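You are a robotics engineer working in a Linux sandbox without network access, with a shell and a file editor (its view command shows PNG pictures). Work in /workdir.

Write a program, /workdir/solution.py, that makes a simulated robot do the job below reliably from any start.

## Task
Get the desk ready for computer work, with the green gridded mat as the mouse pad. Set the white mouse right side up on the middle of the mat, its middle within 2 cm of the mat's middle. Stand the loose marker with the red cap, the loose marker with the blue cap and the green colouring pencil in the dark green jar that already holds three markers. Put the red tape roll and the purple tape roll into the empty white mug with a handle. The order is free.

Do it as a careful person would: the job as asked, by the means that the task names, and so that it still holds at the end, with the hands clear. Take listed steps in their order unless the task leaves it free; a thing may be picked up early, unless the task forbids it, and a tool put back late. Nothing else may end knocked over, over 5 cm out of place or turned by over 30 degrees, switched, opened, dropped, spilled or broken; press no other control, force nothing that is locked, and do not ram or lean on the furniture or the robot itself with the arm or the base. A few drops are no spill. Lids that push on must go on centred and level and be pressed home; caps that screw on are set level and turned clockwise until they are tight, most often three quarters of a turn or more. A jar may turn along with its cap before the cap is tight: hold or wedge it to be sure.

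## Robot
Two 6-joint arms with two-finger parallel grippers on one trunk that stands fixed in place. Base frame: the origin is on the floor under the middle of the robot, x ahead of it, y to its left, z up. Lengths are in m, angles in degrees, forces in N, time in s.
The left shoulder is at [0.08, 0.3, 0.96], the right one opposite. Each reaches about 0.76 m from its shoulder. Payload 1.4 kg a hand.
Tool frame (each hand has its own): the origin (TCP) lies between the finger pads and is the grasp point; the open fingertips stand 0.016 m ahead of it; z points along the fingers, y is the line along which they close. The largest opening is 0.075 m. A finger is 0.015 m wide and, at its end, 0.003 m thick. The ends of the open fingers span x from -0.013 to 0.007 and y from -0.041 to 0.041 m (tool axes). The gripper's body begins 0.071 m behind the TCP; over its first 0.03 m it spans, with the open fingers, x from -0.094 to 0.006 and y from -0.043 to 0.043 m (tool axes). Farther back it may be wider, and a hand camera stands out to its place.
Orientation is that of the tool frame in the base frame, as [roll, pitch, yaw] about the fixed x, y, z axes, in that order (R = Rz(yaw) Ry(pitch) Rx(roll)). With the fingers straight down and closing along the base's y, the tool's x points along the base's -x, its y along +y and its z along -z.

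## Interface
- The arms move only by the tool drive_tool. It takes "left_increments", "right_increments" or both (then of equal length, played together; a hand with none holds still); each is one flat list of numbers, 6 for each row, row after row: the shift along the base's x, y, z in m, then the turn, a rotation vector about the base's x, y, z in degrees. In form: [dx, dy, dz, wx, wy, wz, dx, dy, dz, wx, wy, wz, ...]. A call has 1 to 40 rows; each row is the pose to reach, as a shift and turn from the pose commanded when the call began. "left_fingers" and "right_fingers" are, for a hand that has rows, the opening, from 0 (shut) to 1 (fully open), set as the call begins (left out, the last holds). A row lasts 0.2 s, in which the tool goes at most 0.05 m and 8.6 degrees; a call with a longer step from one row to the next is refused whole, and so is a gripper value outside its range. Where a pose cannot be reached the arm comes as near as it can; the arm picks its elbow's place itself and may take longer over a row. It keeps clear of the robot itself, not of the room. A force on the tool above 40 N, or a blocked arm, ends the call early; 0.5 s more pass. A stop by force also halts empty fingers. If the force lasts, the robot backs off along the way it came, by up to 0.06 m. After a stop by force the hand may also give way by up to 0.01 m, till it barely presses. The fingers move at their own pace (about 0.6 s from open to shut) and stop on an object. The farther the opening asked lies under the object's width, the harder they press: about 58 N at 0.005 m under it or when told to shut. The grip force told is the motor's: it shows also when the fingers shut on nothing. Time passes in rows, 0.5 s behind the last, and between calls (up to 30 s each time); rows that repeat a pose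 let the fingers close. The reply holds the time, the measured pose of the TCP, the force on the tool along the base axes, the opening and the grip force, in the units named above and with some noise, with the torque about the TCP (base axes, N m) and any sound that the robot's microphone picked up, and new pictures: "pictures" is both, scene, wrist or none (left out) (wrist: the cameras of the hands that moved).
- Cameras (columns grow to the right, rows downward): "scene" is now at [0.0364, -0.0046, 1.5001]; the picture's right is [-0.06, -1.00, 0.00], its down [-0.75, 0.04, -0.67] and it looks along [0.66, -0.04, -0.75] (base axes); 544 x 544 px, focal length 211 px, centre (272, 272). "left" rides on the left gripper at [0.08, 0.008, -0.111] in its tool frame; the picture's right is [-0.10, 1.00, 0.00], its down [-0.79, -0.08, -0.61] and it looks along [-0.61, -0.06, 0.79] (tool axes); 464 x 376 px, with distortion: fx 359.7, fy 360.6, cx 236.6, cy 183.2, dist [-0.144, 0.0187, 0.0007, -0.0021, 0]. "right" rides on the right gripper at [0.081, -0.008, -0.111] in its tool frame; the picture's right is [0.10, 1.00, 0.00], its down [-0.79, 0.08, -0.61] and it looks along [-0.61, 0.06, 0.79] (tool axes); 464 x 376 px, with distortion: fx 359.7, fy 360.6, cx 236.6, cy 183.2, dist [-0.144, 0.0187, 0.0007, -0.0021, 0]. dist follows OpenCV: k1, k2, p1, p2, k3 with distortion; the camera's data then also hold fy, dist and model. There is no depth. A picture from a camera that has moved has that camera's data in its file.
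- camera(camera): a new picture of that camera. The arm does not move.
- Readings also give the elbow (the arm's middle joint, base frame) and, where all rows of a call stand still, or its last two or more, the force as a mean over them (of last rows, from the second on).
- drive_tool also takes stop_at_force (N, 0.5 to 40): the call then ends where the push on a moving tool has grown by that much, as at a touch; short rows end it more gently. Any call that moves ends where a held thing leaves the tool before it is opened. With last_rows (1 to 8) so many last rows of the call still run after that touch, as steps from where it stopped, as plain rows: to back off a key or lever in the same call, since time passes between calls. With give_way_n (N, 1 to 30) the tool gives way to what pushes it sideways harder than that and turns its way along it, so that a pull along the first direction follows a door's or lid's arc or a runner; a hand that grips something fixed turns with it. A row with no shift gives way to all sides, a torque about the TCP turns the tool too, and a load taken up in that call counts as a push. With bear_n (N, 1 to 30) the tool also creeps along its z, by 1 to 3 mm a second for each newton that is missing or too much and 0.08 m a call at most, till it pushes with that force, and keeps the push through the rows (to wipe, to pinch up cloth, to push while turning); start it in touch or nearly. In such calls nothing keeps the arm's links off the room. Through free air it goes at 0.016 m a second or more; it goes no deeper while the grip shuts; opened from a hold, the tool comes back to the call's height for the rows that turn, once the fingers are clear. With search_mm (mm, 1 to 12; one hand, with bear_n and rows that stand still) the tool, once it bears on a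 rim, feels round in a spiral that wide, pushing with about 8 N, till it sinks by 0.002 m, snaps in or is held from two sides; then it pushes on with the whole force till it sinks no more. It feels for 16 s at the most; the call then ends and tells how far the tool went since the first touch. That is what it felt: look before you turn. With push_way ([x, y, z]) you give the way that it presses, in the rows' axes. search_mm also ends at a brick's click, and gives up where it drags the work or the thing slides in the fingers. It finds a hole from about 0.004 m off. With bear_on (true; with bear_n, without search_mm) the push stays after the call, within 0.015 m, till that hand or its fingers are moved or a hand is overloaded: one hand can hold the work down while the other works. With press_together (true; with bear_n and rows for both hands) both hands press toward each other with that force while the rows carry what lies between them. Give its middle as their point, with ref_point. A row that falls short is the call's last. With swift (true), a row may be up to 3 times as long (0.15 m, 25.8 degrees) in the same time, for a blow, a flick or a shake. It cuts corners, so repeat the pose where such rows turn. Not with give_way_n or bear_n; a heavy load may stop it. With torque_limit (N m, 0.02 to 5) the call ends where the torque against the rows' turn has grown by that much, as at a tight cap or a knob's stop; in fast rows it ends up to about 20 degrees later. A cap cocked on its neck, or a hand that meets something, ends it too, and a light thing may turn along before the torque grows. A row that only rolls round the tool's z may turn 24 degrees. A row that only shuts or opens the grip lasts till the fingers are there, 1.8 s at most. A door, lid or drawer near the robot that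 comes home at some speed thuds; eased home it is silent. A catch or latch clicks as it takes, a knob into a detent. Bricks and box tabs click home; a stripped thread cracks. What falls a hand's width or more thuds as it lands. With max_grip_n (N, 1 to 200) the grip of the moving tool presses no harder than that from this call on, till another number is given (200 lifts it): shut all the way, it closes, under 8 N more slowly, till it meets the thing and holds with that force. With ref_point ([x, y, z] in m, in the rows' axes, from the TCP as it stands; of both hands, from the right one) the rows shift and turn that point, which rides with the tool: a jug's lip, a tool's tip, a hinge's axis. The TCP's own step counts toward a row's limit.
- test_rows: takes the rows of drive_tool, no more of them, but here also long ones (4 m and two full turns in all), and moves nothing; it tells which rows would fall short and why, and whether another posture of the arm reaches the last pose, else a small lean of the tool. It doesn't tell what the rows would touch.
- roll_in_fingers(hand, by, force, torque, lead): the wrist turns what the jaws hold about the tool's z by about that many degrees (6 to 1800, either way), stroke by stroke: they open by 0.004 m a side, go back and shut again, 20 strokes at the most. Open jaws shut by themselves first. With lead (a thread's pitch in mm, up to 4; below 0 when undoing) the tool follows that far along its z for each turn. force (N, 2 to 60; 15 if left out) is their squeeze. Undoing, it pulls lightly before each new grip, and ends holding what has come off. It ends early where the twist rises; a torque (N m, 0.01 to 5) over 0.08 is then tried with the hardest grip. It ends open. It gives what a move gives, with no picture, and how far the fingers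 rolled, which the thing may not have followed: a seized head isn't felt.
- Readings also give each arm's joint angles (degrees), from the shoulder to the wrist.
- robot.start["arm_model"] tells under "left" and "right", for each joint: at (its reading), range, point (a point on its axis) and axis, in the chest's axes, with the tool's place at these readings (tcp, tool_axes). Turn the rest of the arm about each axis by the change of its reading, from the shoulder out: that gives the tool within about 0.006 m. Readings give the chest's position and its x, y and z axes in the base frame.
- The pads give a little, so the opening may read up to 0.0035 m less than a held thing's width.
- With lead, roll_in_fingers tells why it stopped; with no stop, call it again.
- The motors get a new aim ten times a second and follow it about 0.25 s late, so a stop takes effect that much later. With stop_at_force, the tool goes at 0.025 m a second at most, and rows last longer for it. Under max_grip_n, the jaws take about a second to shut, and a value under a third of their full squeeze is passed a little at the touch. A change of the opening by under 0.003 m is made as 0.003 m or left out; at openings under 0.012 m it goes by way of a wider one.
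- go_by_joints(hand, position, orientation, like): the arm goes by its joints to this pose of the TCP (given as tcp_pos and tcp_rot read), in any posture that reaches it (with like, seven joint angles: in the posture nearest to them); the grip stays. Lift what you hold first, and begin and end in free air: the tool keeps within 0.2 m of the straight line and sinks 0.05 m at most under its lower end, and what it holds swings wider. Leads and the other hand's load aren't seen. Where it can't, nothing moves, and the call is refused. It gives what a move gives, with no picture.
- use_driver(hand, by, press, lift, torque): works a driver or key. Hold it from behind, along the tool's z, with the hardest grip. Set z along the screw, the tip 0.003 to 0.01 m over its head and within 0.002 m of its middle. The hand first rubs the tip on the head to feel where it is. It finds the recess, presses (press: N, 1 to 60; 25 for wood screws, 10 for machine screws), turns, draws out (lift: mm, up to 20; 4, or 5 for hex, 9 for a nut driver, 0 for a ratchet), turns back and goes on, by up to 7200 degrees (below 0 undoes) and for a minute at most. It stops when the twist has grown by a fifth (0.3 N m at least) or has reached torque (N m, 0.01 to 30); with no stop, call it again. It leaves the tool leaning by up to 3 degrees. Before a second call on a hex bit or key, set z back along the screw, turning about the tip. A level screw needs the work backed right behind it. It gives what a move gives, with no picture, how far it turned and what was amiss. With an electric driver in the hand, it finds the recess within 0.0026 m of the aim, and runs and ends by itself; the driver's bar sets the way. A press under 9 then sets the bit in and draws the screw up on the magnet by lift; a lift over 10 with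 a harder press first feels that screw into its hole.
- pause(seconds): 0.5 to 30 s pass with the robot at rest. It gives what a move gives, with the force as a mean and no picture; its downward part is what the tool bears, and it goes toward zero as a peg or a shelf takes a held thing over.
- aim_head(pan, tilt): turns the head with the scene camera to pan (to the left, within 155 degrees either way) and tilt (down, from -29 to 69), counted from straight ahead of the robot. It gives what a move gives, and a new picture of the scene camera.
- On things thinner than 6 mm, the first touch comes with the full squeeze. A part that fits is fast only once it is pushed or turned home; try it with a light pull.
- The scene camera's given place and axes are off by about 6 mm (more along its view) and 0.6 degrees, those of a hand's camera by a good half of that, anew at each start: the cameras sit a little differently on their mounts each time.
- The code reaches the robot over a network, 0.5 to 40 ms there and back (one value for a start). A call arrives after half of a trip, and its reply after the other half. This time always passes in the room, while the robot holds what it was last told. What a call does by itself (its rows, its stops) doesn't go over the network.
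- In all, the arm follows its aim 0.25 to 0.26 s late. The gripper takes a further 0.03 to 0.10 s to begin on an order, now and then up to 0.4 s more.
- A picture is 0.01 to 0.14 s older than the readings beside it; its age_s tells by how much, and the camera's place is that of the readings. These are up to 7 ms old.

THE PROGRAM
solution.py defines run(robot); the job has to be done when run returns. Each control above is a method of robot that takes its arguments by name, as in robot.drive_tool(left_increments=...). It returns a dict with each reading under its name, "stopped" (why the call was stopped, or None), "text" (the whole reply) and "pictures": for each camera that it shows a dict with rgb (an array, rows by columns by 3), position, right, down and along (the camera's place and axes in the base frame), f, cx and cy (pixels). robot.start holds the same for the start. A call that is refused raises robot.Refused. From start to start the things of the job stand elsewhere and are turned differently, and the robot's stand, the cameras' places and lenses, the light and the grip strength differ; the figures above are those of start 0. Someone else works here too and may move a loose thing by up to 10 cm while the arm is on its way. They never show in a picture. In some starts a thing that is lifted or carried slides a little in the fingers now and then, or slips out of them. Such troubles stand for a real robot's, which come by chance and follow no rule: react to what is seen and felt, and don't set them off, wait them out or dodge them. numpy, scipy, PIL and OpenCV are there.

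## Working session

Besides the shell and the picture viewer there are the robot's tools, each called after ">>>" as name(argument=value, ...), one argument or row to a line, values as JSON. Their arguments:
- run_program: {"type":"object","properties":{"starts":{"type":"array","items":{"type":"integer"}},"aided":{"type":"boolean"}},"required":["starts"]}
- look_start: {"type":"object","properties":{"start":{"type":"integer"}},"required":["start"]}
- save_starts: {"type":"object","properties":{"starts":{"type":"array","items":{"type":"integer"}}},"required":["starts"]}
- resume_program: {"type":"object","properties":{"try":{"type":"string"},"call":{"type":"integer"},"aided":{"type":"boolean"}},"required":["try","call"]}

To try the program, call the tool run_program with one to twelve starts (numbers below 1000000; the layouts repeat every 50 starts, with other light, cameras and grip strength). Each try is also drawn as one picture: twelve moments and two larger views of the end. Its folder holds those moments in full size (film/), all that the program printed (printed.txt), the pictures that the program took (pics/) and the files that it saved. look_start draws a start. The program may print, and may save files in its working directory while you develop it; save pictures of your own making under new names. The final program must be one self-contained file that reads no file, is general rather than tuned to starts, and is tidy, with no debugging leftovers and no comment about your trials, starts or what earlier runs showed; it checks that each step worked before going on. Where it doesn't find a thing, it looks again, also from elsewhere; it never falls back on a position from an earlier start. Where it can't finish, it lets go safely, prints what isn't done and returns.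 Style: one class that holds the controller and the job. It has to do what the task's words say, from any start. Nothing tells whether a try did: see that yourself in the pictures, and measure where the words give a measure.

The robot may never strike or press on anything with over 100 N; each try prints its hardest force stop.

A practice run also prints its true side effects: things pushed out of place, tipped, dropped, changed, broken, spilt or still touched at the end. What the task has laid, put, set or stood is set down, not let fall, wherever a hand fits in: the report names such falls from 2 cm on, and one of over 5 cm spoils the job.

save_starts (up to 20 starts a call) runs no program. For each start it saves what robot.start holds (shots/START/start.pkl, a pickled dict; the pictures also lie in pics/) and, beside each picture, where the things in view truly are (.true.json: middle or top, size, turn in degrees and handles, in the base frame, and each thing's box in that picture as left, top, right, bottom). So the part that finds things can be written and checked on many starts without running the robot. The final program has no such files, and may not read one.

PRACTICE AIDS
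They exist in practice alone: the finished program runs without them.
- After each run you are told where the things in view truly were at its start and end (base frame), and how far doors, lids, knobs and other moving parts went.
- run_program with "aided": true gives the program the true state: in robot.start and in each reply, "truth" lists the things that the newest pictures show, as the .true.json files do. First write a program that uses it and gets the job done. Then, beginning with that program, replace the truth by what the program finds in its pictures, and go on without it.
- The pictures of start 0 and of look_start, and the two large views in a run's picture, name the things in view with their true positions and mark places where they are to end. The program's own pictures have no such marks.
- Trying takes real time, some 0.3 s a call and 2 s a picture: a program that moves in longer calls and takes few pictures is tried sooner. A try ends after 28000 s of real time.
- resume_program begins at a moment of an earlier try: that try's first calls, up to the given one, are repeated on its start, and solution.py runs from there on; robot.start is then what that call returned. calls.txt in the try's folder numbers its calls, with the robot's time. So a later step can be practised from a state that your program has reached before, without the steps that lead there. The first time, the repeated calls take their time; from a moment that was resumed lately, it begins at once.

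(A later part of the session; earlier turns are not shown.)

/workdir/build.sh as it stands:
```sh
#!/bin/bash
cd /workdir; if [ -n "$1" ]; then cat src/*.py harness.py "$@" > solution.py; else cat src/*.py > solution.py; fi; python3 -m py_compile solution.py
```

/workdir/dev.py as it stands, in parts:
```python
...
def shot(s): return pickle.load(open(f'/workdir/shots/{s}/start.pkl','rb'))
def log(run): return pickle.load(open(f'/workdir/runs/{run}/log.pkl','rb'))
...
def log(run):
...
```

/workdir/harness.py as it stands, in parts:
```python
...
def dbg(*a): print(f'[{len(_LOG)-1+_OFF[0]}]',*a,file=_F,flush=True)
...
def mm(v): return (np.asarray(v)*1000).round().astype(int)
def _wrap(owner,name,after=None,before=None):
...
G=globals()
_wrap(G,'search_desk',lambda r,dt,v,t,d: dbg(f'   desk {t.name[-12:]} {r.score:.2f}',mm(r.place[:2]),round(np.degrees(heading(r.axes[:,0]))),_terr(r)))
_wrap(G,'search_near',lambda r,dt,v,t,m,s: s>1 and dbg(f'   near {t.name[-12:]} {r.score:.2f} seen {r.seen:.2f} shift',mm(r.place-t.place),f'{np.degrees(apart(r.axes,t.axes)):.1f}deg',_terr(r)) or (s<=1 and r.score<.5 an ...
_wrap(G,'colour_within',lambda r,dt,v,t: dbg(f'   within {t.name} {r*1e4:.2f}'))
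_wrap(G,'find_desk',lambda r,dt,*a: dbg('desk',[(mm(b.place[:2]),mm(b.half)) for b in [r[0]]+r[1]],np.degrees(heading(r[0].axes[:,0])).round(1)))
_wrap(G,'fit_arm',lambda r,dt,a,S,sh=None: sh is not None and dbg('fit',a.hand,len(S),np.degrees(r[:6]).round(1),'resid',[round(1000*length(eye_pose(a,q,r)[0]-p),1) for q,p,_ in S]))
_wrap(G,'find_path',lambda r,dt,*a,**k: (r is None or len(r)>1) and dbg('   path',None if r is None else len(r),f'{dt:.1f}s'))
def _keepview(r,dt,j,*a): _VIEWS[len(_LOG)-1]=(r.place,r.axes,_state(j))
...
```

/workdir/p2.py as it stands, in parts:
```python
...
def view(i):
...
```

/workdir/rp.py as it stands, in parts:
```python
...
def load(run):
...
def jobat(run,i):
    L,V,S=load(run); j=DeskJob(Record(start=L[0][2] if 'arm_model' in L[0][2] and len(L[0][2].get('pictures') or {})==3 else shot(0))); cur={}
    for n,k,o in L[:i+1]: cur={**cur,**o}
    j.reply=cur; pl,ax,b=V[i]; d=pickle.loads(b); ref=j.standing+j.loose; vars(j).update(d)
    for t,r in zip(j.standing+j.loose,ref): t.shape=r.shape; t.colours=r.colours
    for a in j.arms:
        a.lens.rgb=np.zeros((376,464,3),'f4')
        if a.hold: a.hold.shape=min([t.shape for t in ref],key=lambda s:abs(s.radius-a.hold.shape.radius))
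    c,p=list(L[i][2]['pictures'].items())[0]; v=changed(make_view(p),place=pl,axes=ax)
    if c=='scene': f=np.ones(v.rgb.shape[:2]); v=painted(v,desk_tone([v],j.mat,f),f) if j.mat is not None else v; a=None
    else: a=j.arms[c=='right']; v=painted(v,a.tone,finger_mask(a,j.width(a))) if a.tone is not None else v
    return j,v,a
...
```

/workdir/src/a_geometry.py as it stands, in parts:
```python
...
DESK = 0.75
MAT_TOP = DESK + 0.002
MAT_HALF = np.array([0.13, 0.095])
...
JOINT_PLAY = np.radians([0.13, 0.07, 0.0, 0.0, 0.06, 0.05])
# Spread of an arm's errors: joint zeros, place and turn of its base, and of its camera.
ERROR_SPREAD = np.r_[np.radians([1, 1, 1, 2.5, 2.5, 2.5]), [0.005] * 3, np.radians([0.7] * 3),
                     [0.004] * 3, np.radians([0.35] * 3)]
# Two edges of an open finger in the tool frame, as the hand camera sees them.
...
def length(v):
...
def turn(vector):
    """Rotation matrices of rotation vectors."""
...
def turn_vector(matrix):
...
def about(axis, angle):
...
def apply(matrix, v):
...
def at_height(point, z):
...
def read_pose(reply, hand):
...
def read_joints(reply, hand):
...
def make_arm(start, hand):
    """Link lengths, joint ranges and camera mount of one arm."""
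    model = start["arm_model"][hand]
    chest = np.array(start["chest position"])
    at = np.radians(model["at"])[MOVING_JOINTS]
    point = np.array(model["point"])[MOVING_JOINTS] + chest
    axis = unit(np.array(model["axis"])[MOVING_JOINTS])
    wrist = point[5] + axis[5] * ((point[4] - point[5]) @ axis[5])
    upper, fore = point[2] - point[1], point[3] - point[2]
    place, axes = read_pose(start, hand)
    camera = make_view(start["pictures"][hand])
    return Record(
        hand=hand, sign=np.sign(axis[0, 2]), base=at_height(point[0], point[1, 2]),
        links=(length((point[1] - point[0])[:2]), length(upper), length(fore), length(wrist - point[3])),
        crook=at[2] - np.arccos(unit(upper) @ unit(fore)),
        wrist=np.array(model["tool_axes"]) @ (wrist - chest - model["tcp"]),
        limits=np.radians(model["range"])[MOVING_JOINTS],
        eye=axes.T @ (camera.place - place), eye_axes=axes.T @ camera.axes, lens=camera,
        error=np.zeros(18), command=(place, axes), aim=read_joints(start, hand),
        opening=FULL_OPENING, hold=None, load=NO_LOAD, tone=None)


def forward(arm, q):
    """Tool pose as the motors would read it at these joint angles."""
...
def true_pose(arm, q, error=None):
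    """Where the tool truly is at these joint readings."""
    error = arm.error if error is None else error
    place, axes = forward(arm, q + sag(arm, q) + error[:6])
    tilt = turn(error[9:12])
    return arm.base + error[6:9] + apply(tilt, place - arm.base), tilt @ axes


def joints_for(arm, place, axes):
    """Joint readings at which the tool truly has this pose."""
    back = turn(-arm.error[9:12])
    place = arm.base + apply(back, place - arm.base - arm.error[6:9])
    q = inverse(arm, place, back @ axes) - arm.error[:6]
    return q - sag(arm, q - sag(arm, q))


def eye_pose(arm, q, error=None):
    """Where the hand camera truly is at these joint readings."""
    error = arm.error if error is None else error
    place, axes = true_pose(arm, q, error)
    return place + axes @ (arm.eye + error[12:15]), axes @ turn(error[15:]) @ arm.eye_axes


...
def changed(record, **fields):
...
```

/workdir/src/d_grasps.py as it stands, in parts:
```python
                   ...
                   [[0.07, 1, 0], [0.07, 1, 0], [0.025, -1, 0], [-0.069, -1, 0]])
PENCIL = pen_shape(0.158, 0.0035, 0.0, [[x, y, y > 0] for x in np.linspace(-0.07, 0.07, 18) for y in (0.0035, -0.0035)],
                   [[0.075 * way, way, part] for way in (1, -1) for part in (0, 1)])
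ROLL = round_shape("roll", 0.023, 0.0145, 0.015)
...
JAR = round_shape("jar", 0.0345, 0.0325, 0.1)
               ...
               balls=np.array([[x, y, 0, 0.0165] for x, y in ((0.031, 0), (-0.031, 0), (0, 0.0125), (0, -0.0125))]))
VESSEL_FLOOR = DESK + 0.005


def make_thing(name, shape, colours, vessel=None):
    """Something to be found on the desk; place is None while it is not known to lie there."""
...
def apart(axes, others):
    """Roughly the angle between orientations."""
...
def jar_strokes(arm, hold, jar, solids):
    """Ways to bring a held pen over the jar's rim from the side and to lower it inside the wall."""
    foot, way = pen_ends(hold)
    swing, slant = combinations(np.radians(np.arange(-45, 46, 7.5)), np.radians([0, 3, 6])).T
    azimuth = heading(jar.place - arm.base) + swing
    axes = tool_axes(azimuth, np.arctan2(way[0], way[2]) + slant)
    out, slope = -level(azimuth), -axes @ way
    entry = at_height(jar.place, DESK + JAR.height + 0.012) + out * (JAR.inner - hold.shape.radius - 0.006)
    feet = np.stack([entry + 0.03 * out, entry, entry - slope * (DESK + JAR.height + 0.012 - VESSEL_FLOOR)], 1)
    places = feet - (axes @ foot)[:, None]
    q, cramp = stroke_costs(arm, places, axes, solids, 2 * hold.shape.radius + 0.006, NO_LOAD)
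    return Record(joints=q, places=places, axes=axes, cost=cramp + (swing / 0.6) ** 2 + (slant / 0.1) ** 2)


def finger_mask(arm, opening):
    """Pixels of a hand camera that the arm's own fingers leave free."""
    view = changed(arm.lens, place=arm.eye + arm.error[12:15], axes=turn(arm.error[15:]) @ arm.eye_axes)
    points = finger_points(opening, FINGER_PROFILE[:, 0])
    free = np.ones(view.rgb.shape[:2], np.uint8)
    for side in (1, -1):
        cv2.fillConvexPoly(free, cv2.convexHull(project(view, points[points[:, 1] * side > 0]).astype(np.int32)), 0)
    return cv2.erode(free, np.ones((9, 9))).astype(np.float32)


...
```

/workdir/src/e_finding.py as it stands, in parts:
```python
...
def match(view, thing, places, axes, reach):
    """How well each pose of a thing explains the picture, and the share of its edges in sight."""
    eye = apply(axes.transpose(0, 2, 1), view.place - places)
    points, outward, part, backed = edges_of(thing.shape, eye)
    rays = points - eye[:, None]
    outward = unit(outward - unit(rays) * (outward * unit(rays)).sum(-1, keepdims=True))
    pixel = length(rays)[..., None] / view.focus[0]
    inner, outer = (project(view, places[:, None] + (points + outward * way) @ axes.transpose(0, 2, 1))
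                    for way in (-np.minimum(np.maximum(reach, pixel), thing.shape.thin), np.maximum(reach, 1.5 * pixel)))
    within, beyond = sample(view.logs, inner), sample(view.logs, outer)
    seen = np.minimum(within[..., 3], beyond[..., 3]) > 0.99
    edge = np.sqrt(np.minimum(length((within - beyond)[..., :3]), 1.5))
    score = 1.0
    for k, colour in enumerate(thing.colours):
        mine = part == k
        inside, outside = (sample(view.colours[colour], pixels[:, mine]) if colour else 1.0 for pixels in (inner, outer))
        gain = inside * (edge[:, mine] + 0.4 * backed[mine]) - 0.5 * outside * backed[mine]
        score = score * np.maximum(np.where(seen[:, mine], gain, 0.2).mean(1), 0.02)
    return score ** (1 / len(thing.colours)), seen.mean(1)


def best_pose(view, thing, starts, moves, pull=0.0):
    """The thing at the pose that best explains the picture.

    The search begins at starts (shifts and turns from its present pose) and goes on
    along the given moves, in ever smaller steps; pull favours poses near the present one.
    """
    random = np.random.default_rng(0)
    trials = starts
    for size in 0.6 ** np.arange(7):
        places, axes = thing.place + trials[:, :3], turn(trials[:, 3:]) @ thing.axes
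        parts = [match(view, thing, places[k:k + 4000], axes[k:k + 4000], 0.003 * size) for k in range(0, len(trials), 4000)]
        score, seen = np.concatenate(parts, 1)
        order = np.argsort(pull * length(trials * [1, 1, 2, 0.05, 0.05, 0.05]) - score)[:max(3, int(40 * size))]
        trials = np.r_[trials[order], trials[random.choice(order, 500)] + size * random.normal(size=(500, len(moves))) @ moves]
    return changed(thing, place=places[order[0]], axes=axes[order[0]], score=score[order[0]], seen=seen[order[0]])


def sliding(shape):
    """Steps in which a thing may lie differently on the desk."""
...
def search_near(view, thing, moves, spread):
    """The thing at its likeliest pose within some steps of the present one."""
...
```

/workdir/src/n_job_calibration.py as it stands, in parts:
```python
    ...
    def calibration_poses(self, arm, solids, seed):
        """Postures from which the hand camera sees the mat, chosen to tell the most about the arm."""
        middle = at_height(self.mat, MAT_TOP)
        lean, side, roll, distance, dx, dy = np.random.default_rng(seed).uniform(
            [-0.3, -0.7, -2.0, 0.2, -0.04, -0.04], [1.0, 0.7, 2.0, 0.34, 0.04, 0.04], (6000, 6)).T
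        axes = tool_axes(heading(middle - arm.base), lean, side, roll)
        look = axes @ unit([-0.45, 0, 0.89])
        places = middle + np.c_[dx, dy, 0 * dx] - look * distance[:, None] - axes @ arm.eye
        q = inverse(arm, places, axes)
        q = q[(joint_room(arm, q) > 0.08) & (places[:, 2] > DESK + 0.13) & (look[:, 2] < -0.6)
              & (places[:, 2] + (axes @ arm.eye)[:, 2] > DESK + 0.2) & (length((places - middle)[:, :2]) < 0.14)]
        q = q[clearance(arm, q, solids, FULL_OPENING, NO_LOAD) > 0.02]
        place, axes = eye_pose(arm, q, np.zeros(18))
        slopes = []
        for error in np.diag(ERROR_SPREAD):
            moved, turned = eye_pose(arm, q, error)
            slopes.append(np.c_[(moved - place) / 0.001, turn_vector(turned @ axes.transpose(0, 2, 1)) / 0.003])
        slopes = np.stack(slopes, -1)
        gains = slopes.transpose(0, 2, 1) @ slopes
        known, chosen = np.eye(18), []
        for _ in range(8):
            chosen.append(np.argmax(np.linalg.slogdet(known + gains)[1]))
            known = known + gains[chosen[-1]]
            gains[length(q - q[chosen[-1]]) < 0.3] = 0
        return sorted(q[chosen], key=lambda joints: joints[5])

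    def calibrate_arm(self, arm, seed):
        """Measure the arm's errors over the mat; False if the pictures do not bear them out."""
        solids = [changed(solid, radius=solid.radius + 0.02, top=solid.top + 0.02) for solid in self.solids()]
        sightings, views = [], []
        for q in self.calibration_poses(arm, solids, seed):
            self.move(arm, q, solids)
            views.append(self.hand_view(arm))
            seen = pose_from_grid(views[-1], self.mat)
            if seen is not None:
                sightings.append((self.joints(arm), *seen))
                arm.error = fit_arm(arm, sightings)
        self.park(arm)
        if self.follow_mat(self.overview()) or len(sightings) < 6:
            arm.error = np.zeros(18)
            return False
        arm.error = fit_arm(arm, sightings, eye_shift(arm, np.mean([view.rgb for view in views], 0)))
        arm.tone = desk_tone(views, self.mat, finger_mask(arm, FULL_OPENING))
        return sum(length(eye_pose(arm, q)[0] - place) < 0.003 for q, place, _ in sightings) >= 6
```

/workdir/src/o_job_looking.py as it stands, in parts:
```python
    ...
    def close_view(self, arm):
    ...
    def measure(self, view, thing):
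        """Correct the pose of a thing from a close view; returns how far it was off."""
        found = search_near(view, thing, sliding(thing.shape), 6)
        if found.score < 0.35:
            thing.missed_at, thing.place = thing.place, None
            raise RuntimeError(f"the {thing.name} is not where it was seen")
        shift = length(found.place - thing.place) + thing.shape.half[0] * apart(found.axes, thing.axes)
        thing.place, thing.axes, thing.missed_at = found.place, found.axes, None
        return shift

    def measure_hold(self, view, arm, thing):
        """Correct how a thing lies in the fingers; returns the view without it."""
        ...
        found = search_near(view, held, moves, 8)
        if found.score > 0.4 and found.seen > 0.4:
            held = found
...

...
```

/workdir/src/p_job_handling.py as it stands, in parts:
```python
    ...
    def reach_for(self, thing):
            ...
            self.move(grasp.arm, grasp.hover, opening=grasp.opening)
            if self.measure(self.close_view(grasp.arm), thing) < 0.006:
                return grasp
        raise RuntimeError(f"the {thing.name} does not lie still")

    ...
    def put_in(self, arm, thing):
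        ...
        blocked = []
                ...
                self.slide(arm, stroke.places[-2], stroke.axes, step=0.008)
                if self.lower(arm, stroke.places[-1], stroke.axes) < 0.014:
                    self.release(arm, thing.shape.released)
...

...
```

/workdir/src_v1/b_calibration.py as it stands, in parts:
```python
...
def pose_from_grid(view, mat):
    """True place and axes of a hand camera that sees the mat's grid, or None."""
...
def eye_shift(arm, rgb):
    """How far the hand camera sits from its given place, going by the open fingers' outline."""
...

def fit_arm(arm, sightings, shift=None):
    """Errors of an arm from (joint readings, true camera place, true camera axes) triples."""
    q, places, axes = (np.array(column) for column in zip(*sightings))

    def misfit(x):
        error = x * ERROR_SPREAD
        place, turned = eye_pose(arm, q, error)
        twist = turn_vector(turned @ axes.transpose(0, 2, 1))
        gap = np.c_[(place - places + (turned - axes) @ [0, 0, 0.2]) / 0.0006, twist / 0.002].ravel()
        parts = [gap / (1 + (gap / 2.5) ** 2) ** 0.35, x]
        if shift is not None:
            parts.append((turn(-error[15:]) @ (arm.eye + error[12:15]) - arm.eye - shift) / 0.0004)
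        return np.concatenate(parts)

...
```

View /workdir/v/a.png

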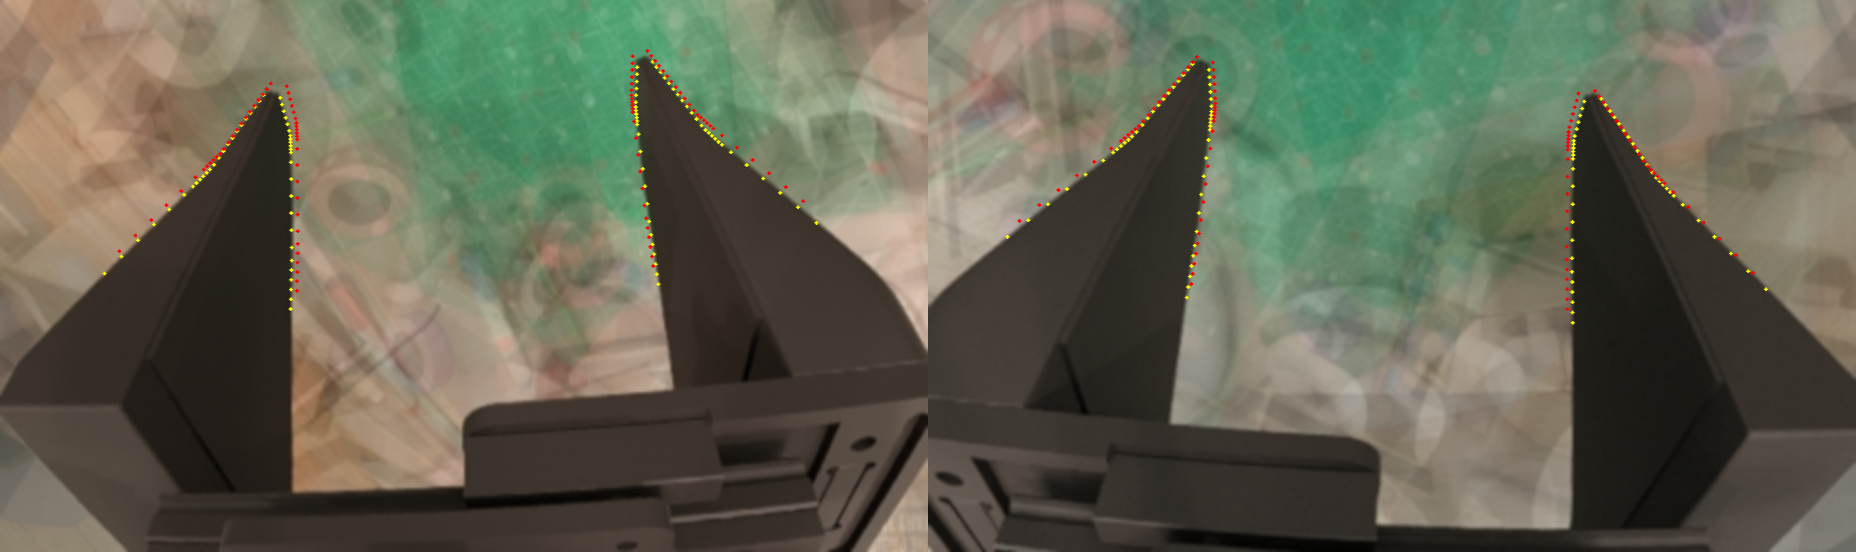

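```bash
cd /workdir && cat > e7.py <<'E'
from rp import *
run='007_start2'
L,V,S=load(run)
for h in('left','right'):
    a=make_arm(L[0][2],h); print(a.links,a.wrist,a.base,np.degrees(a.crook))
    R=[o for n,k,o in L if h+'_joint angles' in o]; q=np.array([read_joints(o,h) for o in R]); P=np.array([o[h+'_tcp_pos'] for o in R]); A=np.array([read_pose(o,h)[1] for o in R])
    p,ax=forward(a,q); print(' pos err rms',np.sqrt(((p-P)**2).mean(0))*1000,'max',np.abs(p-P).max(0)*1000,'ang',np.degrees(apart(ax,A)).max(),'j3',np.abs([o[h+'_joint angles'][2] for o in R]).max())
for s in (0,1,2,3,9,14):
    a=make_arm(shot(s),'right'); print(s,np.array(a.links)*1000,a.wrist*1000,a.base*1000,np.degrees(a.crook),a.eye*1000)
E
python3 e7.py
```

```text
(np.float64(0.020000249998437525), np.float64(0.2639462445271764), np.float64(0.25230687664033263), np.float64(0.07403835912913365)) [-0.04 -0.   -0.17] [0.06 0.3  0.96] 13.765156075564358
 pos err rms [0.2  0.25 0.28] max [0.52 0.67 0.76] ang 0.1685911059696032 j3 0.0
(np.float64(0.020000249998437525), np.float64(0.2639777263331133), np.float64(0.25225673430059303), np.float64(0.07402851729040474)) [-0.04  0.   -0.17] [ 0.06 -0.3   0.96] 13.773684116368324
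 pos err rms [0.25 0.3  0.31] max [0.72 0.93 1.14] ang 0.1675278224464343 j3 0.0
0 [ 20.02 264.   252.3   73.96] [ -44.01    0.03 -166.35] [  60.  -299.8  960.2] 13.741222671381884 [  80.52   -7.59 -110.61]
1 [ 20.   264.02 252.21  73.98] [ -43.96   -0.05 -166.31] [  60.  -300.1  959.9] 13.767736991578456 [  80.04   -8.47 -110.97]
2 [ 20.   263.98 252.26  74.03] [ -44.07    0.07 -166.26] [  60.  -300.1  960. ] 13.773684116368324 [  80.15   -8.03 -110.53]
3 [ 20.   263.99 252.21  74.06] [ -44.04   -0.03 -166.26] [  59.9 -300.   960.1] 13.75819343541627 [  80.41   -8.29 -110.57]
9 [ 20.   264.04 252.22  73.96] [ -43.99    0.03 -166.27] [  60.1 -299.9  960. ] 13.742196364995689 [  80.68   -7.64 -110.83]
14 [ 20.   264.02 252.24  73.97] [ -43.91   -0.02 -166.32] [  60.  -299.9  959.7] 13.76757865965886 [  80.62   -8.42 -110.46]
```

```bash
cd /workdir && python3 - <<'E'
def sub(f,a,b):
    s=open(f).read(); assert a in s,(f,a); open(f,'w').write(s.replace(a,b))
f='src/a_geometry.py'
sub(f,"# Spread of an arm's errors: joint zeros, place and turn of its base, and of its camera.","# Spread of an arm's errors: joint zeros, place and turn of its base and of its camera, place of its hand.")
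sub(f,"[0.004] * 3, np.radians([0.35] * 3)]","[0.004] * 3, np.radians([0.35] * 3), [0.002, 0.002, 0.004]]")
sub(f,"error=np.zeros(18)","error=0 * ERROR_SPREAD")
sub(f,"apply(tilt, place - arm.base), tilt @ axes","apply(tilt, place + axes @ error[18:] - arm.base), tilt @ axes")
sub(f,"apply(back, place - arm.base - arm.error[6:9])","apply(back, place - axes @ arm.error[18:] - arm.base - arm.error[6:9])")
sub(f,"turn(error[15:])","turn(error[15:18])")
sub('src/b_calibration.py',"turn(-error[15:])","turn(-error[15:18])")
sub('src/d_grasps.py',"turn(arm.error[15:])","turn(arm.error[15:18])")
f='src/n_job_calibration.py'
sub(f,"np.zeros(18)","0 * ERROR_SPREAD"); sub(f,"np.eye(18)","np.eye(len(ERROR_SPREAD))")
sub('rp.py',"        a.lens.rgb=np.zeros((376,464,3),'f4')\n","        a.lens.rgb=np.zeros((376,464,3),'f4'); a.error=np.r_[a.error,np.zeros(len(ERROR_SPREAD)-len(a.error))]\n")
E
cat > e5.py <<'E'
from rp import *
import dev
def gather(run):
    L,V,S=load(run); D={'left':[],'right':[]}; P={'left':[],'right':[]}; A={}
    for i in sorted(V):
        if 'scene' in L[i][2]['pictures']: continue
        j,v,a=jobat(run,i)
        if a.tone is not None: continue
        s=pose_from_grid(v,j.mat); A[a.hand]=a; P[a.hand].append(v.rgb)
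        if s: D[a.hand].append((read_joints(j.reply,a.hand),a.aim,*s))
    return {h:(A[h],D[h],eye_shift(A[h],np.mean(P[h],0))) for h in D}
sag0=dev.sag
if __name__=='__main__':
  run=sys.argv[1]; G=gather(run)
  L6=log('006_start2'); cur={}; H=[]
  for i,(n,k,o) in enumerate(L6):
    cur={**cur,**o}
    if i in (13,16,37,39,49,64,66,76,94,96,106,142,148): H.append((i,read_joints(cur,'right'),o['truth']))
  for h,(a,D,sh) in G.items():
    for play in (0,1):
      for sg in (0,.5,1,2):
            dev.sag=lambda arm,q: sg*sag0(arm,q); a.error=0*ERROR_SPREAD
            Ss=[(q-play*JOINT_PLAY*np.clip((aim-q)/np.radians(.12),-1,1),p,R) for q,aim,p,R in D]
            e=fit_arm(a,Ss,sh); r=[];an=[]
            for q,p,R in Ss:
                pp,RR=eye_pose(a,q,e); r.append(length(pp+RR[:,2]*.2-p-R[:,2]*.2)); an.append(apart(R,RR))
            print(h,play,sg,'rms %.2f mm %.2f deg'%(1000*np.sqrt(np.mean(np.square(r))),np.degrees(np.sqrt(np.mean(np.square(an))))),'prior %.1f'%((e/ERROR_SPREAD)**2).sum(),e[18:]*1000,e[6:9]*1000)
            if h=='right' and play:
                o=[]
                for i,q,T in H:
                    p,R=true_pose(a,q,e); c=min([np.array(t['centre'])+[-.0025,0,0] for t in T if t['name'] in('paint marker','colouring pencil','washi tape roll')],key=lambda c:length(c-p-R@([.055,0,.02] if 30<i<120 else [0,-.016,.014])))
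                    o.append(((c-p)@R*1000).round().astype(int).tolist())
                print('    ',o)
E
python3 e5.py 007_start2
```

```text
left 0 0 rms 1.17 mm 0.34 deg prior 8.8 [ 0.59  0.12 -5.19] [-2.23  2.55 -0.06]
left 0 0.5 rms 1.13 mm 0.32 deg prior 8.5 [ 0.67  0.07 -5.39] [-1.82  2.27 -1.04]
left 0 1 rms 1.12 mm 0.31 deg prior 8.6 [ 0.74  0.02 -5.56] [-1.42  1.99 -2.02]
left 0 2 rms 1.20 mm 0.30 deg prior 10.0 [ 0.9  -0.08 -5.84] [-0.76  1.35 -3.9 ]
left 1 0 rms 0.87 mm 0.32 deg prior 8.7 [ 0.41 -0.02 -5.25] [-2.63  2.96  0.5 ]
left 1 0.5 rms 0.85 mm 0.30 deg prior 8.2 [ 0.5  -0.03 -5.48] [-2.26  2.71 -0.46]
left 1 1 rms 0.88 mm 0.29 deg prior 8.2 [ 0.59 -0.05 -5.72] [-1.9   2.45 -1.44]
left 1 2 rms 1.03 mm 0.27 deg prior 9.3 [ 0.78 -0.11 -6.19] [-1.28  1.86 -3.4 ]
right 0 0 rms 1.47 mm 0.25 deg prior 8.2 [ 0.71  0.15 -3.05] [-9.79  2.6  -0.68]
right 0 0.5 rms 1.46 mm 0.24 deg prior 8.2 [ 0.73  0.2  -3.31] [-9.43  2.82 -1.85]
right 0 1 rms 1.45 mm 0.24 deg prior 8.7 [ 0.77  0.25 -3.59] [-9.05  3.04 -3.03]
right 0 2 rms 1.45 mm 0.25 deg prior 10.8 [ 0.85  0.34 -4.17] [-8.23  3.45 -5.4 ]
right 1 0 rms 0.85 mm 0.22 deg prior 10.0 [ 0.66  0.09 -3.49] [-10.77   2.2    0.55]
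     [[-2, -17, 16], [1, -16, 16], [55, -1, 18], [58, 2, 19], [58, 0, 19], [55, -2, 19], [58, 1, 18], [58, 2, 19], [64, -1, 36], [68, 1, 34], [66, -2, 34], [-1, -18, 16], [2, -17, 17]]
right 1 0.5 rms 0.80 mm 0.21 deg prior 9.5 [ 0.68  0.11 -3.78] [-10.38   2.49  -0.6 ]
     [[-2, -17, 16], [1, -16, 16], [55, -1, 19], [56, 2, 19], [57, 0, 19], [55, -2, 19], [57, 1, 18], [57, 2, 19], [64, -1, 36], [67, 1, 34], [64, -2, 35], [-1, -18, 16], [1, -17, 17]]
right 1 1 rms 0.77 mm 0.20 deg prior 9.5 [ 0.7   0.13 -4.08] [-9.99  2.76 -1.78]
     [[-2, -17, 16], [1, -16, 16], [56, -1, 19], [55, 2, 20], [55, 0, 19], [56, -2, 19], [55, 1, 19], [55, 2, 19], [64, -1, 36], [66, 1, 35], [63, -2, 35], [-1, -18, 16], [1, -17, 17]]
right 1 2 rms 0.75 mm 0.20 deg prior 10.8 [ 0.75  0.18 -4.69] [-9.19  3.29 -4.17]
     [[-2, -17, 16], [0, -16, 16], [56, 0, 19], [52, 1, 20], [52, 0, 20], [56, -2, 19], [53, 1, 20], [53, 1, 20], [65, 0, 36], [63, 1, 35], [60, -2, 35], [-2, -18, 16], [0, -17, 17]]
```

```bash
cd /workdir && cat > ed.py <<'E'
def sub(f,a,b):
    import glob
    f=glob.glob(f'/workdir/src/{f}*')[0] if '.' not in f else f
    s=open(f).read(); assert a in s,(f,a); open(f,'w').write(s.replace(a,b))
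E
python3 - <<'E'
from ed import sub
sub('d_',"[[0.075 * way, way, part]","[[0.073 * way, way, part]")
sub('d_',"np.linspace(-0.07, 0.07, 18)","np.linspace(-0.068, 0.068, 18)")
sub('d_',"""    entry = at_height(jar.place, DESK + JAR.height + 0.012) + out * (JAR.inner - hold.shape.radius - 0.006)
    feet = np.stack([entry + 0.03 * out, entry, entry - slope * (DESK + JAR.height + 0.012 - VESSEL_FLOOR)], 1)""",
"""    entry = at_height(jar.place, DESK + JAR.height + 0.016) + out * (JAR.inner - hold.shape.radius - 0.007)
    feet = np.stack([entry + 0.03 * out, entry, entry - slope * (entry[:, 2:] - VESSEL_FLOOR + 0.003)], 1)""")
sub('p_',"stroke.axes) < 0.014:","stroke.axes) < 0.02:")
sub('e_','''    return changed(thing, place=places[order[0]], axes=axes[order[0]], score=score[order[0]], seen=seen[order[0]])''',
'''    k = order[0]
    return changed(thing, place=places[k], axes=axes[k], score=UNSEEN + (score[k] - UNSEEN) / max(seen[k], 0.35))''')
sub('e_',"np.where(seen[:, mine], gain, 0.2)","np.where(seen[:, mine], gain, UNSEEN)")
sub('d_',"VESSEL_FLOOR = DESK + 0.005\n","VESSEL_FLOOR = DESK + 0.005\n# What an edge that is out of sight scores; one that is plainly there scores about 1.\nUNSEEN = 0.2\n")
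sub('o_','''        """Correct the pose of a thing from a close view; returns how far it was off."""
        found = search_near(view, thing, sliding(thing.shape), 6)
        if found.score < 0.35:''','''        """Correct the pose of a thing from a close view."""
        on_mat = (np.abs((thing.place - at_height(self.mat, 0.0)) @ about("z", self.mat[2]))[:2] < MAT_HALF).all()
        thing.place = at_height(thing.place, (MAT_TOP if on_mat else DESK) + thing.shape.height / 2)
        found = search_near(view, thing, sliding(thing.shape), 6)
        if found.score < 0.4:''')
sub('o_','''        shift = length(found.place - thing.place) + thing.shape.half[0] * apart(found.axes, thing.axes)
        thing.place, thing.axes, thing.missed_at = found.place, found.axes, None
        return shift
''','''        thing.place, thing.axes, thing.missed_at = found.place, found.axes, None
''')
sub('o_',"if found.score > 0.4 and found.seen > 0.4:","if found.score > 0.4:")
sub('p_','''            if self.measure(self.close_view(grasp.arm), thing) < 0.006:
                return grasp
''','''            before = changed(thing)
            self.measure(self.close_view(grasp.arm), thing)
            if length(thing.place - before.place + (thing.axes - before.axes) @ grasp.place) < 0.007:
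                return grasp
''')
sub('n_','''        return sum(length(eye_pose(arm, q)[0] - place) < 0.003 for q, place, _ in sightings) >= 6''',
'''        return (length(arm_misfit(arm, sightings, arm.error)[:, :3]) < 0.003).sum() >= 6''')
sub('b_','''def fit_arm(arm, sightings, shift=None):
    """Errors of an arm from (joint readings, true camera place, true camera axes) triples."""
    q, places, axes = (np.array(column) for column in zip(*sightings))

    def misfit(x):
        error = x * ERROR_SPREAD
        place, turned = eye_pose(arm, q, error)
        twist = turn_vector(turned @ axes.transpose(0, 2, 1))
        gap = np.c_[(place - places + (turned - axes) @ [0, 0, 0.2]) / 0.0006, twist / 0.002].ravel()
''','''def arm_misfit(arm, sightings, error):
    """Shift and turn by which the camera's aim misses (joint readings, true place, true axes) triples."""
    q, places, axes = (np.array(column) for column in zip(*sightings))
    place, turned = eye_pose(arm, q, error)
    return np.c_[place - places + (turned - axes) @ [0, 0, 0.2], turn_vector(turned @ axes.transpose(0, 2, 1))]


def fit_arm(arm, sightings, shift=None):
    """The errors of an arm that best explain the sightings and the shift of its camera."""
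    def misfit(x):
        error = x * ERROR_SPREAD
        gap = (arm_misfit(arm, sightings, error) / np.repeat([0.0006, 0.002], 3)).ravel()
''')
sub('harness.py',"seen {r.seen:.2f} ","")
sub('harness.py',"np.degrees(r[:6]).round(1),'resid',[round(1000*length(eye_pose(a,q,r)[0]-p),1) for q,p,_ in S]","np.degrees(r[:6]).round(1),'hand',(r[18:]*1000).round(1),'resid',(1000*length(arm_misfit(a,S,r)[:,:3])).round(1)")
sub('harness.py',"[(mm(b.place[:2]),mm(b.half)) for b in [r[0]]+r[1]]","[np.r_[mm(b.place[:2]@b.axes[:2,:2]-b.half),mm(b.place[:2]@b.axes[:2,:2]+b.half)].tolist() for b in [r[0]]+r[1][2:]]")
sub('harness.py',"(r is None or len(r)>1) and dbg","(r is None or dt>3) and dbg")
sub('harness.py',"_wrap(G,'search_desk',lambda r,dt,v,t,d: dbg(","_wrap(G,'search_desk',lambda r,dt,v,t,d: (t.place is None or length(t.place-r.place)>.008 or r.score<.6) and dbg(")
E
./build.sh empty.py
```

```text
(no output)
```

>>> run_program(
  starts=[9,5,12,21],
  aided=true,
)

```text
start 9: the program ran to its end; ended at 47 s after 20 calls; force stops 0; side effects: none; picture: runs/008_start9/film.png
truly, at the start (base frame, m): wireless mouse middle [0.174, 0.528, 0.766], turned -40.0 degrees; craft mat middle [0.276, 0.332, 0.751], turned 135.0 degrees; paint marker middle [0.264, 0.17, 0.756], turned 129.0 degrees; marker jar middle [0.32, 0.513, 0.8], turned 54.0 degrees; paint marker middle [0.394, 0.145, 0.756], turned 137.0 degrees; colouring pencil middle [0.424, 0.167, 0.753], turned 129.0 degrees; washi tape roll middle [0.297, 0.226, 0.759], turned 135.0 degrees; blank mug middle [0.454, 0.268, 0.797], turned 135.0 degrees; washi tape roll middle [0.264, 0.637, 0.757], turned 75.0 degrees; keyboard delete key middle [0.07, 0.544, 0.763], slid to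 -0.0 (shut 0.0, open 0.002); paint marker middle [0.304, 0.514, 0.824], turned 54.0 degrees; keyboard enter key middle [0.033, 0.514, 0.763], slid to -0.0 (shut 0.0, open 0.002); paint marker middle [0.33, 0.526, 0.824], turned 54.0 degrees; paint marker middle [0.327, 0.498, 0.824], turned 54.0 degrees; laptop stand middle [0.096, 0.704, 0.826], turned -45.0 degrees; phone middle [0.095, 0.704, 0.754], turned 49.0 degrees
truly, at the end (base frame, m): wireless mouse middle [0.174, 0.528, 0.766], turned -40.0 degrees; craft mat middle [0.276, 0.332, 0.751], turned 135.0 degrees; paint marker middle [0.264, 0.17, 0.756], turned 129.0 degrees; marker jar middle [0.32, 0.513, 0.8], turned 54.0 degrees; paint marker middle [0.394, 0.145, 0.756], turned 137.0 degrees; colouring pencil middle [0.424, 0.167, 0.753], turned 129.0 degrees; washi tape roll middle [0.297, 0.226, 0.759], turned 135.0 degrees; blank mug middle [0.454, 0.268, 0.797], turned 135.0 degrees; washi tape roll middle [0.264, 0.637, 0.757], turned 75.0 degrees; keyboard n key middle [-0.08, 0.594, 0.763], slid to -0.0 (shut 0.0, open 0.002); keyboard space key middle [-0.117, 0.598, 0.763], slid to -0.0 (shut 0.0, open 0.002); keyboard m key middle [-0.061, 0.575, 0.763], slid to -0.0 (shut 0.0, open 0.002); keyboard b key middle [-0.099, 0.613, 0.763], slid to -0.0 (shut 0.0, open 0.002); keyboard h key middle [-0.069, 0.616, 0.763], slid to -0.0 (shut 0.0, open 0.002); keyboard j key middle [-0.05, 0.598, 0.763], slid to -0.0 (shut 0.0, open 0.002); keyboard g key middle [-0.088, 0.635, 0.763], slid to -0.0 (shut 0.0, open 0.002)
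truly, parts that move: keyboard delete key slides from 0 (shut) to 2 (open) mm: -0 at the start, -0 to -0 on the way, -0 at the end; keyboard enter key slides from 0 (shut) to 2 (open) mm: -0 at the start, -0 to -0 on the way, -0 at the end; printer ink door turns from 0 (shut) to 70 (open) degrees: 0 at the start, 0 to 0 on the way, 0 at the end; printer copy key slides from 0 (shut) to 2 (open) mm: -0 at the start, -0 to -0 on the way, -0 at the end; keyboard space key slides from 0 (shut) to 2 (open) mm: -0 at the start, -0 to -0 on the way, -0 at the end; keyboard n key slides from 0 (shut) to 2 (open) mm: -0 at the start, -0 to -0 on the way, -0 at the end; keyboard b key slides from 0 (shut) to 2 (open) mm: -0 at the start, -0 to -0 on the way, -0 at the end; keyboard m key slides from 0 (shut) to 2 (open) mm: -0 at the start, -0 to -0 on the way, -0 at the end
Trouble: the left arm does not get through.
Not done: red tape roll, purple tape roll, marker with the red cap, marker with the blue cap, green pencil, white mouse.

start 5: the program ran to its end; ended at 564 s after 328 calls; force stops 0; side effects: none; picture: runs/008_start5/film.png
truly, at the start (base frame, m): wireless mouse middle [0.415, 0.276, 0.766], turned -85.0 degrees; craft mat middle [0.48, 0.09, 0.751], turned 90.0 degrees; paint marker middle [0.368, -0.087, 0.756], turned -93.0 degrees; marker jar middle [0.679, 0.233, 0.8], turned 9.0 degrees; paint marker middle [0.43, -0.13, 0.756], turned 90.0 degrees; colouring pencil middle [0.48, -0.129, 0.753], turned 90.0 degrees; washi tape roll middle [0.42, 0.0, 0.759], turned 90.0 degrees; blank mug middle [0.56, -0.081, 0.797], turned 90.0 degrees; washi tape roll middle [0.541, 0.28, 0.757], turned -170.0 degrees; printer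 test page key middle [0.385, -0.305, 0.868], slid to -0.0 (shut 0.0, open 0.002); printer copy key middle [0.345, -0.305, 0.868], slid to -0.0 (shut 0.0, open 0.002); printer ink door middle [0.32, -0.31, 0.795], turned to 0.0 degrees (shut 0.0, open 70.0); keyboard enter key middle [0.437, 0.39, 0.763], slid to -0.0 (shut 0.0, open 0.002); keyboard delete key middle [0.484, 0.385, 0.763], slid to -0.0 (shut 0.0, open 0.002); keyboard p key middle [0.46, 0.436, 0.763], slid to -0.0 (shut 0.0, open 0.002); keyboard l key middle [0.437, 0.455, 0.763], slid to -0.0 (shut 0.0, open 0.002)
truly, at the end (base frame, m): wireless mouse middle [0.479, 0.091, 0.768], turned -90.0 degrees; craft mat middle [0.48, 0.09, 0.751], turned 90.0 degrees; marker jar middle [0.679, 0.233, 0.8], turned 9.0 degrees; paint marker middle [0.684, 0.231, 0.823], turned 175.0 degrees; colouring pencil middle [0.654, 0.235, 0.833], turned -5.0 degrees; blank mug middle [0.56, -0.081, 0.797], turned 89.0 degrees; printer lid middle [0.431, -0.508, 0.875], turned to -0.0 degrees (shut 0.0, open 85.0); printer copy key middle [0.345, -0.305, 0.868], slid to -0.0 (shut 0.0, open 0.002); printer test page key middle [0.385, -0.305, 0.868], slid to -0.0 (shut 0.0, open 0.002); printer middle [0.472, -0.475, 0.835], turned -90.0 degrees; printer ink door middle [0.32, -0.31, 0.795], turned to 0.0 degrees (shut 0.0, open 70.0); keyboard space key middle [0.39, 0.555, 0.763], slid to -0.0 (shut 0.0, open 0.002); keyboard n key middle [0.413, 0.526, 0.763], slid to -0.0 (shut 0.0, open 0.002); keyboard m key middle [0.413, 0.5, 0.763], slid to -0.0 (shut 0.0, open 0.002); keyboard b key middle [0.413, 0.553, 0.763], slid to -0.0 (shut 0.0, open 0.002); keyboard v key middle [0.413, 0.579, 0.763], slid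 to -0.0 (shut 0.0, open 0.002)
truly, parts that move: printer test page key slides from 0 (shut) to 2 (open) mm: -0 at the start, -0 to -0 on the way, -0 at the end; printer copy key slides from 0 (shut) to 2 (open) mm: -0 at the start, -0 to -0 on the way, -0 at the end; printer ink door turns from 0 (shut) to 70 (open) degrees: 0 at the start, 0 to 0 on the way, 0 at the end; keyboard enter key slides from 0 (shut) to 2 (open) mm: -0 at the start, -0 to -0 on the way, -0 at the end; keyboard delete key slides from 0 (shut) to 2 (open) mm: -0 at the start, -0 to -0 on the way, -0 at the end; keyboard p key slides from 0 (shut) to 2 (open) mm: -0 at the start, -0 to -0 on the way, -0 at the end; keyboard l key slides from 0 (shut) to 2 (open) mm: -0 at the start, -0 to -0 on the way, -0 at the end; printer lid turns from 0 (shut) to 85 (open) degrees: -0 at the start, -0 to -0 on the way, -0 at the end
The desk is ready.

start 12: the program ran to its end; ended at 595 s after 351 calls; force stops 0; side effects: none; picture: runs/008_start12/film.png
truly, at the start (base frame, m): wireless mouse middle [0.385, 0.256, 0.766], turned -85.0 degrees; craft mat middle [0.48, 0.09, 0.751], turned 90.0 degrees; paint marker middle [0.364, -0.127, 0.756], turned -90.0 degrees; marker jar middle [0.672, 0.23, 0.8], turned 166.0 degrees; paint marker middle [0.473, -0.164, 0.756], turned -113.0 degrees; colouring pencil middle [0.398, -0.154, 0.753], turned 91.0 degrees; washi tape roll middle [0.42, 0.0, 0.759], turned 90.0 degrees; blank mug middle [0.56, -0.081, 0.797], turned 90.0 degrees; washi tape roll middle [0.542, 0.264, 0.757], turned 78.0 degrees; printer test page key middle [0.385, -0.305, 0.868], slid to -0.0 (shut 0.0, open 0.002); printer copy key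 middle [0.345, -0.305, 0.868], slid to -0.0 (shut 0.0, open 0.002); printer ink door middle [0.32, -0.31, 0.795], turned to 0.0 degrees (shut 0.0, open 70.0); keyboard enter key middle [0.437, 0.39, 0.763], slid to -0.0 (shut 0.0, open 0.002); keyboard delete key middle [0.484, 0.385, 0.763], slid to -0.0 (shut 0.0, open 0.002); keyboard p key middle [0.46, 0.436, 0.763], slid to -0.0 (shut 0.0, open 0.002); keyboard l key middle [0.437, 0.455, 0.763], slid to -0.0 (shut 0.0, open 0.002)
truly, at the end (base frame, m): wireless mouse middle [0.479, 0.092, 0.768], turned -88.0 degrees; craft mat middle [0.48, 0.09, 0.751], turned 90.0 degrees; paint marker middle [0.681, 0.225, 0.818], turned 3.0 degrees; marker jar middle [0.672, 0.23, 0.8], turned 166.0 degrees; paint marker middle [0.66, 0.237, 0.824], turned 147.0 degrees; colouring pencil middle [0.65, 0.236, 0.833], turned 174.0 degrees; blank mug middle [0.565, -0.081, 0.797], turned 91.0 degrees; washi tape roll middle [0.566, -0.103, 0.778], turned 31.0 degrees; printer lid middle [0.431, -0.508, 0.875], turned to -0.0 degrees (shut 0.0, open 85.0); printer copy key middle [0.345, -0.305, 0.868], slid to -0.0 (shut 0.0, open 0.002); printer test page key middle [0.385, -0.305, 0.868], slid to -0.0 (shut 0.0, open 0.002); printer middle [0.472, -0.475, 0.835], turned -90.0 degrees; printer ink door middle [0.32, -0.31, 0.795], turned to 0.0 degrees (shut 0.0, open 70.0); keyboard space key middle [0.39, 0.555, 0.763], slid to -0.0 (shut 0.0, open 0.002); keyboard n key middle [0.413, 0.526, 0.763], slid to -0.0 (shut 0.0, open 0.002); keyboard b key middle [0.413, 0.553, 0.763], slid to -0.0 (shut 0.0, open 0.002)
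truly, parts that move: printer test page key slides from 0 (shut) to 2 (open) mm: -0 at the start, -0 to -0 on the way, -0 at the end; printer copy key slides from 0 (shut) to 2 (open) mm: -0 at the start, -0 to -0 on the way, -0 at the end; printer ink door turns from 0 (shut) to 70 (open) degrees: 0 at the start, 0 to 0 on the way, 0 at the end; keyboard enter key slides from 0 (shut) to 2 (open) mm: -0 at the start, -0 to -0 on the way, -0 at the end; keyboard delete key slides from 0 (shut) to 2 (open) mm: -0 at the start, -0 to -0 on the way, -0 at the end; keyboard p key slides from 0 (shut) to 2 (open) mm: -0 at the start, -0 to -0 on the way, -0 at the end; keyboard l key slides from 0 (shut) to 2 (open) mm: -0 at the start, -0 to -0 on the way, -0 at the end; printer lid turns from 0 (shut) to 85 (open) degrees: -0 at the start, -0 to -0 on the way, -0 at the end
The desk is ready.

start 21: the program ran to its end; ended at 538 s after 309 calls; force stops 0; side effects: none; picture: runs/008_start21/film.png
truly, at the start (base frame, m): wireless mouse middle [0.51, 0.221, 0.766], turned -85.0 degrees; craft mat middle [0.48, 0.04, 0.751], turned 90.0 degrees; paint marker middle [0.367, -0.173, 0.756], turned 103.0 degrees; marker jar middle [0.664, 0.09, 0.8], turned -18.0 degrees; paint marker middle [0.43, -0.18, 0.756], turned 90.0 degrees; colouring pencil middle [0.476, -0.207, 0.753], turned 73.0 degrees; washi tape roll middle [0.42, -0.05, 0.759], turned 90.0 degrees; blank mug middle [0.56, -0.131, 0.797], turned 90.0 degrees; washi tape roll middle [0.626, 0.269, 0.757], turned -74.0 degrees; printer copy key middle [0.345, -0.355, 0.868], slid to -0.0 (shut 0.0, open 0.002); printer test page key middle [0.385, -0.355, 0.868], slid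 to -0.0 (shut 0.0, open 0.002); printer ink door middle [0.32, -0.36, 0.795], turned to 0.0 degrees (shut 0.0, open 70.0); keyboard enter key middle [0.437, 0.34, 0.763], slid to -0.0 (shut 0.0, open 0.002); keyboard delete key middle [0.484, 0.335, 0.763], slid to -0.0 (shut 0.0, open 0.002); keyboard p key middle [0.46, 0.386, 0.763], slid to -0.0 (shut 0.0, open 0.002); keyboard l key middle [0.437, 0.405, 0.763], slid to -0.0 (shut 0.0, open 0.002)
truly, at the end (base frame, m): wireless mouse middle [0.48, 0.039, 0.768], turned -88.0 degrees; craft mat middle [0.48, 0.04, 0.751], turned 90.0 degrees; paint marker middle [0.674, 0.105, 0.823], turned 38.0 degrees; marker jar middle [0.664, 0.09, 0.8], turned -18.0 degrees; paint marker middle [0.651, 0.082, 0.824], turned -76.0 degrees; blank mug middle [0.56, -0.133, 0.797], turned 93.0 degrees; printer copy key middle [0.345, -0.355, 0.868], slid to -0.0 (shut 0.0, open 0.002); printer test page key middle [0.385, -0.355, 0.868], slid to -0.0 (shut 0.0, open 0.002); printer lid middle [0.431, -0.558, 0.875], turned to -0.0 degrees (shut 0.0, open 85.0); printer ink door middle [0.32, -0.36, 0.795], turned to 0.0 degrees (shut 0.0, open 70.0); printer middle [0.472, -0.525, 0.835], turned -90.0 degrees; keyboard space key middle [0.39, 0.505, 0.763], slid to -0.0 (shut 0.0, open 0.002); keyboard b key middle [0.413, 0.503, 0.763], slid to -0.0 (shut 0.0, open 0.002); keyboard n key middle [0.413, 0.476, 0.763], slid to -0.0 (shut 0.0, open 0.002); keyboard v key middle [0.413, 0.529, 0.763], slid to -0.0 (shut 0.0, open 0.002); keyboard m key middle [0.413, 0.45, 0.763], slid to -0.0 (shut 0.0, open 0.002)
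truly, parts that move: printer copy key slides from 0 (shut) to 2 (open) mm: -0 at the start, -0 to -0 on the way, -0 at the end; printer test page key slides from 0 (shut) to 2 (open) mm: -0 at the start, -0 to -0 on the way, -0 at the end; printer ink door turns from 0 (shut) to 70 (open) degrees: 0 at the start, 0 to 0 on the way, 0 at the end; keyboard enter key slides from 0 (shut) to 2 (open) mm: -0 at the start, -0 to -0 on the way, -0 at the end; keyboard delete key slides from 0 (shut) to 2 (open) mm: -0 at the start, -0 to -0 on the way, -0 at the end; keyboard p key slides from 0 (shut) to 2 (open) mm: -0 at the start, -0 to -0 on the way, -0 at the end; keyboard l key slides from 0 (shut) to 2 (open) mm: -0 at the start, -0 to -0 on the way, -0 at the end; printer lid turns from 0 (shut) to 85 (open) degrees: -0 at the start, -0 to -0 on the way, -0 at the end
Trouble: a straight move could not be finished.
Trouble: a straight move could not be finished.
The desk is ready.
```

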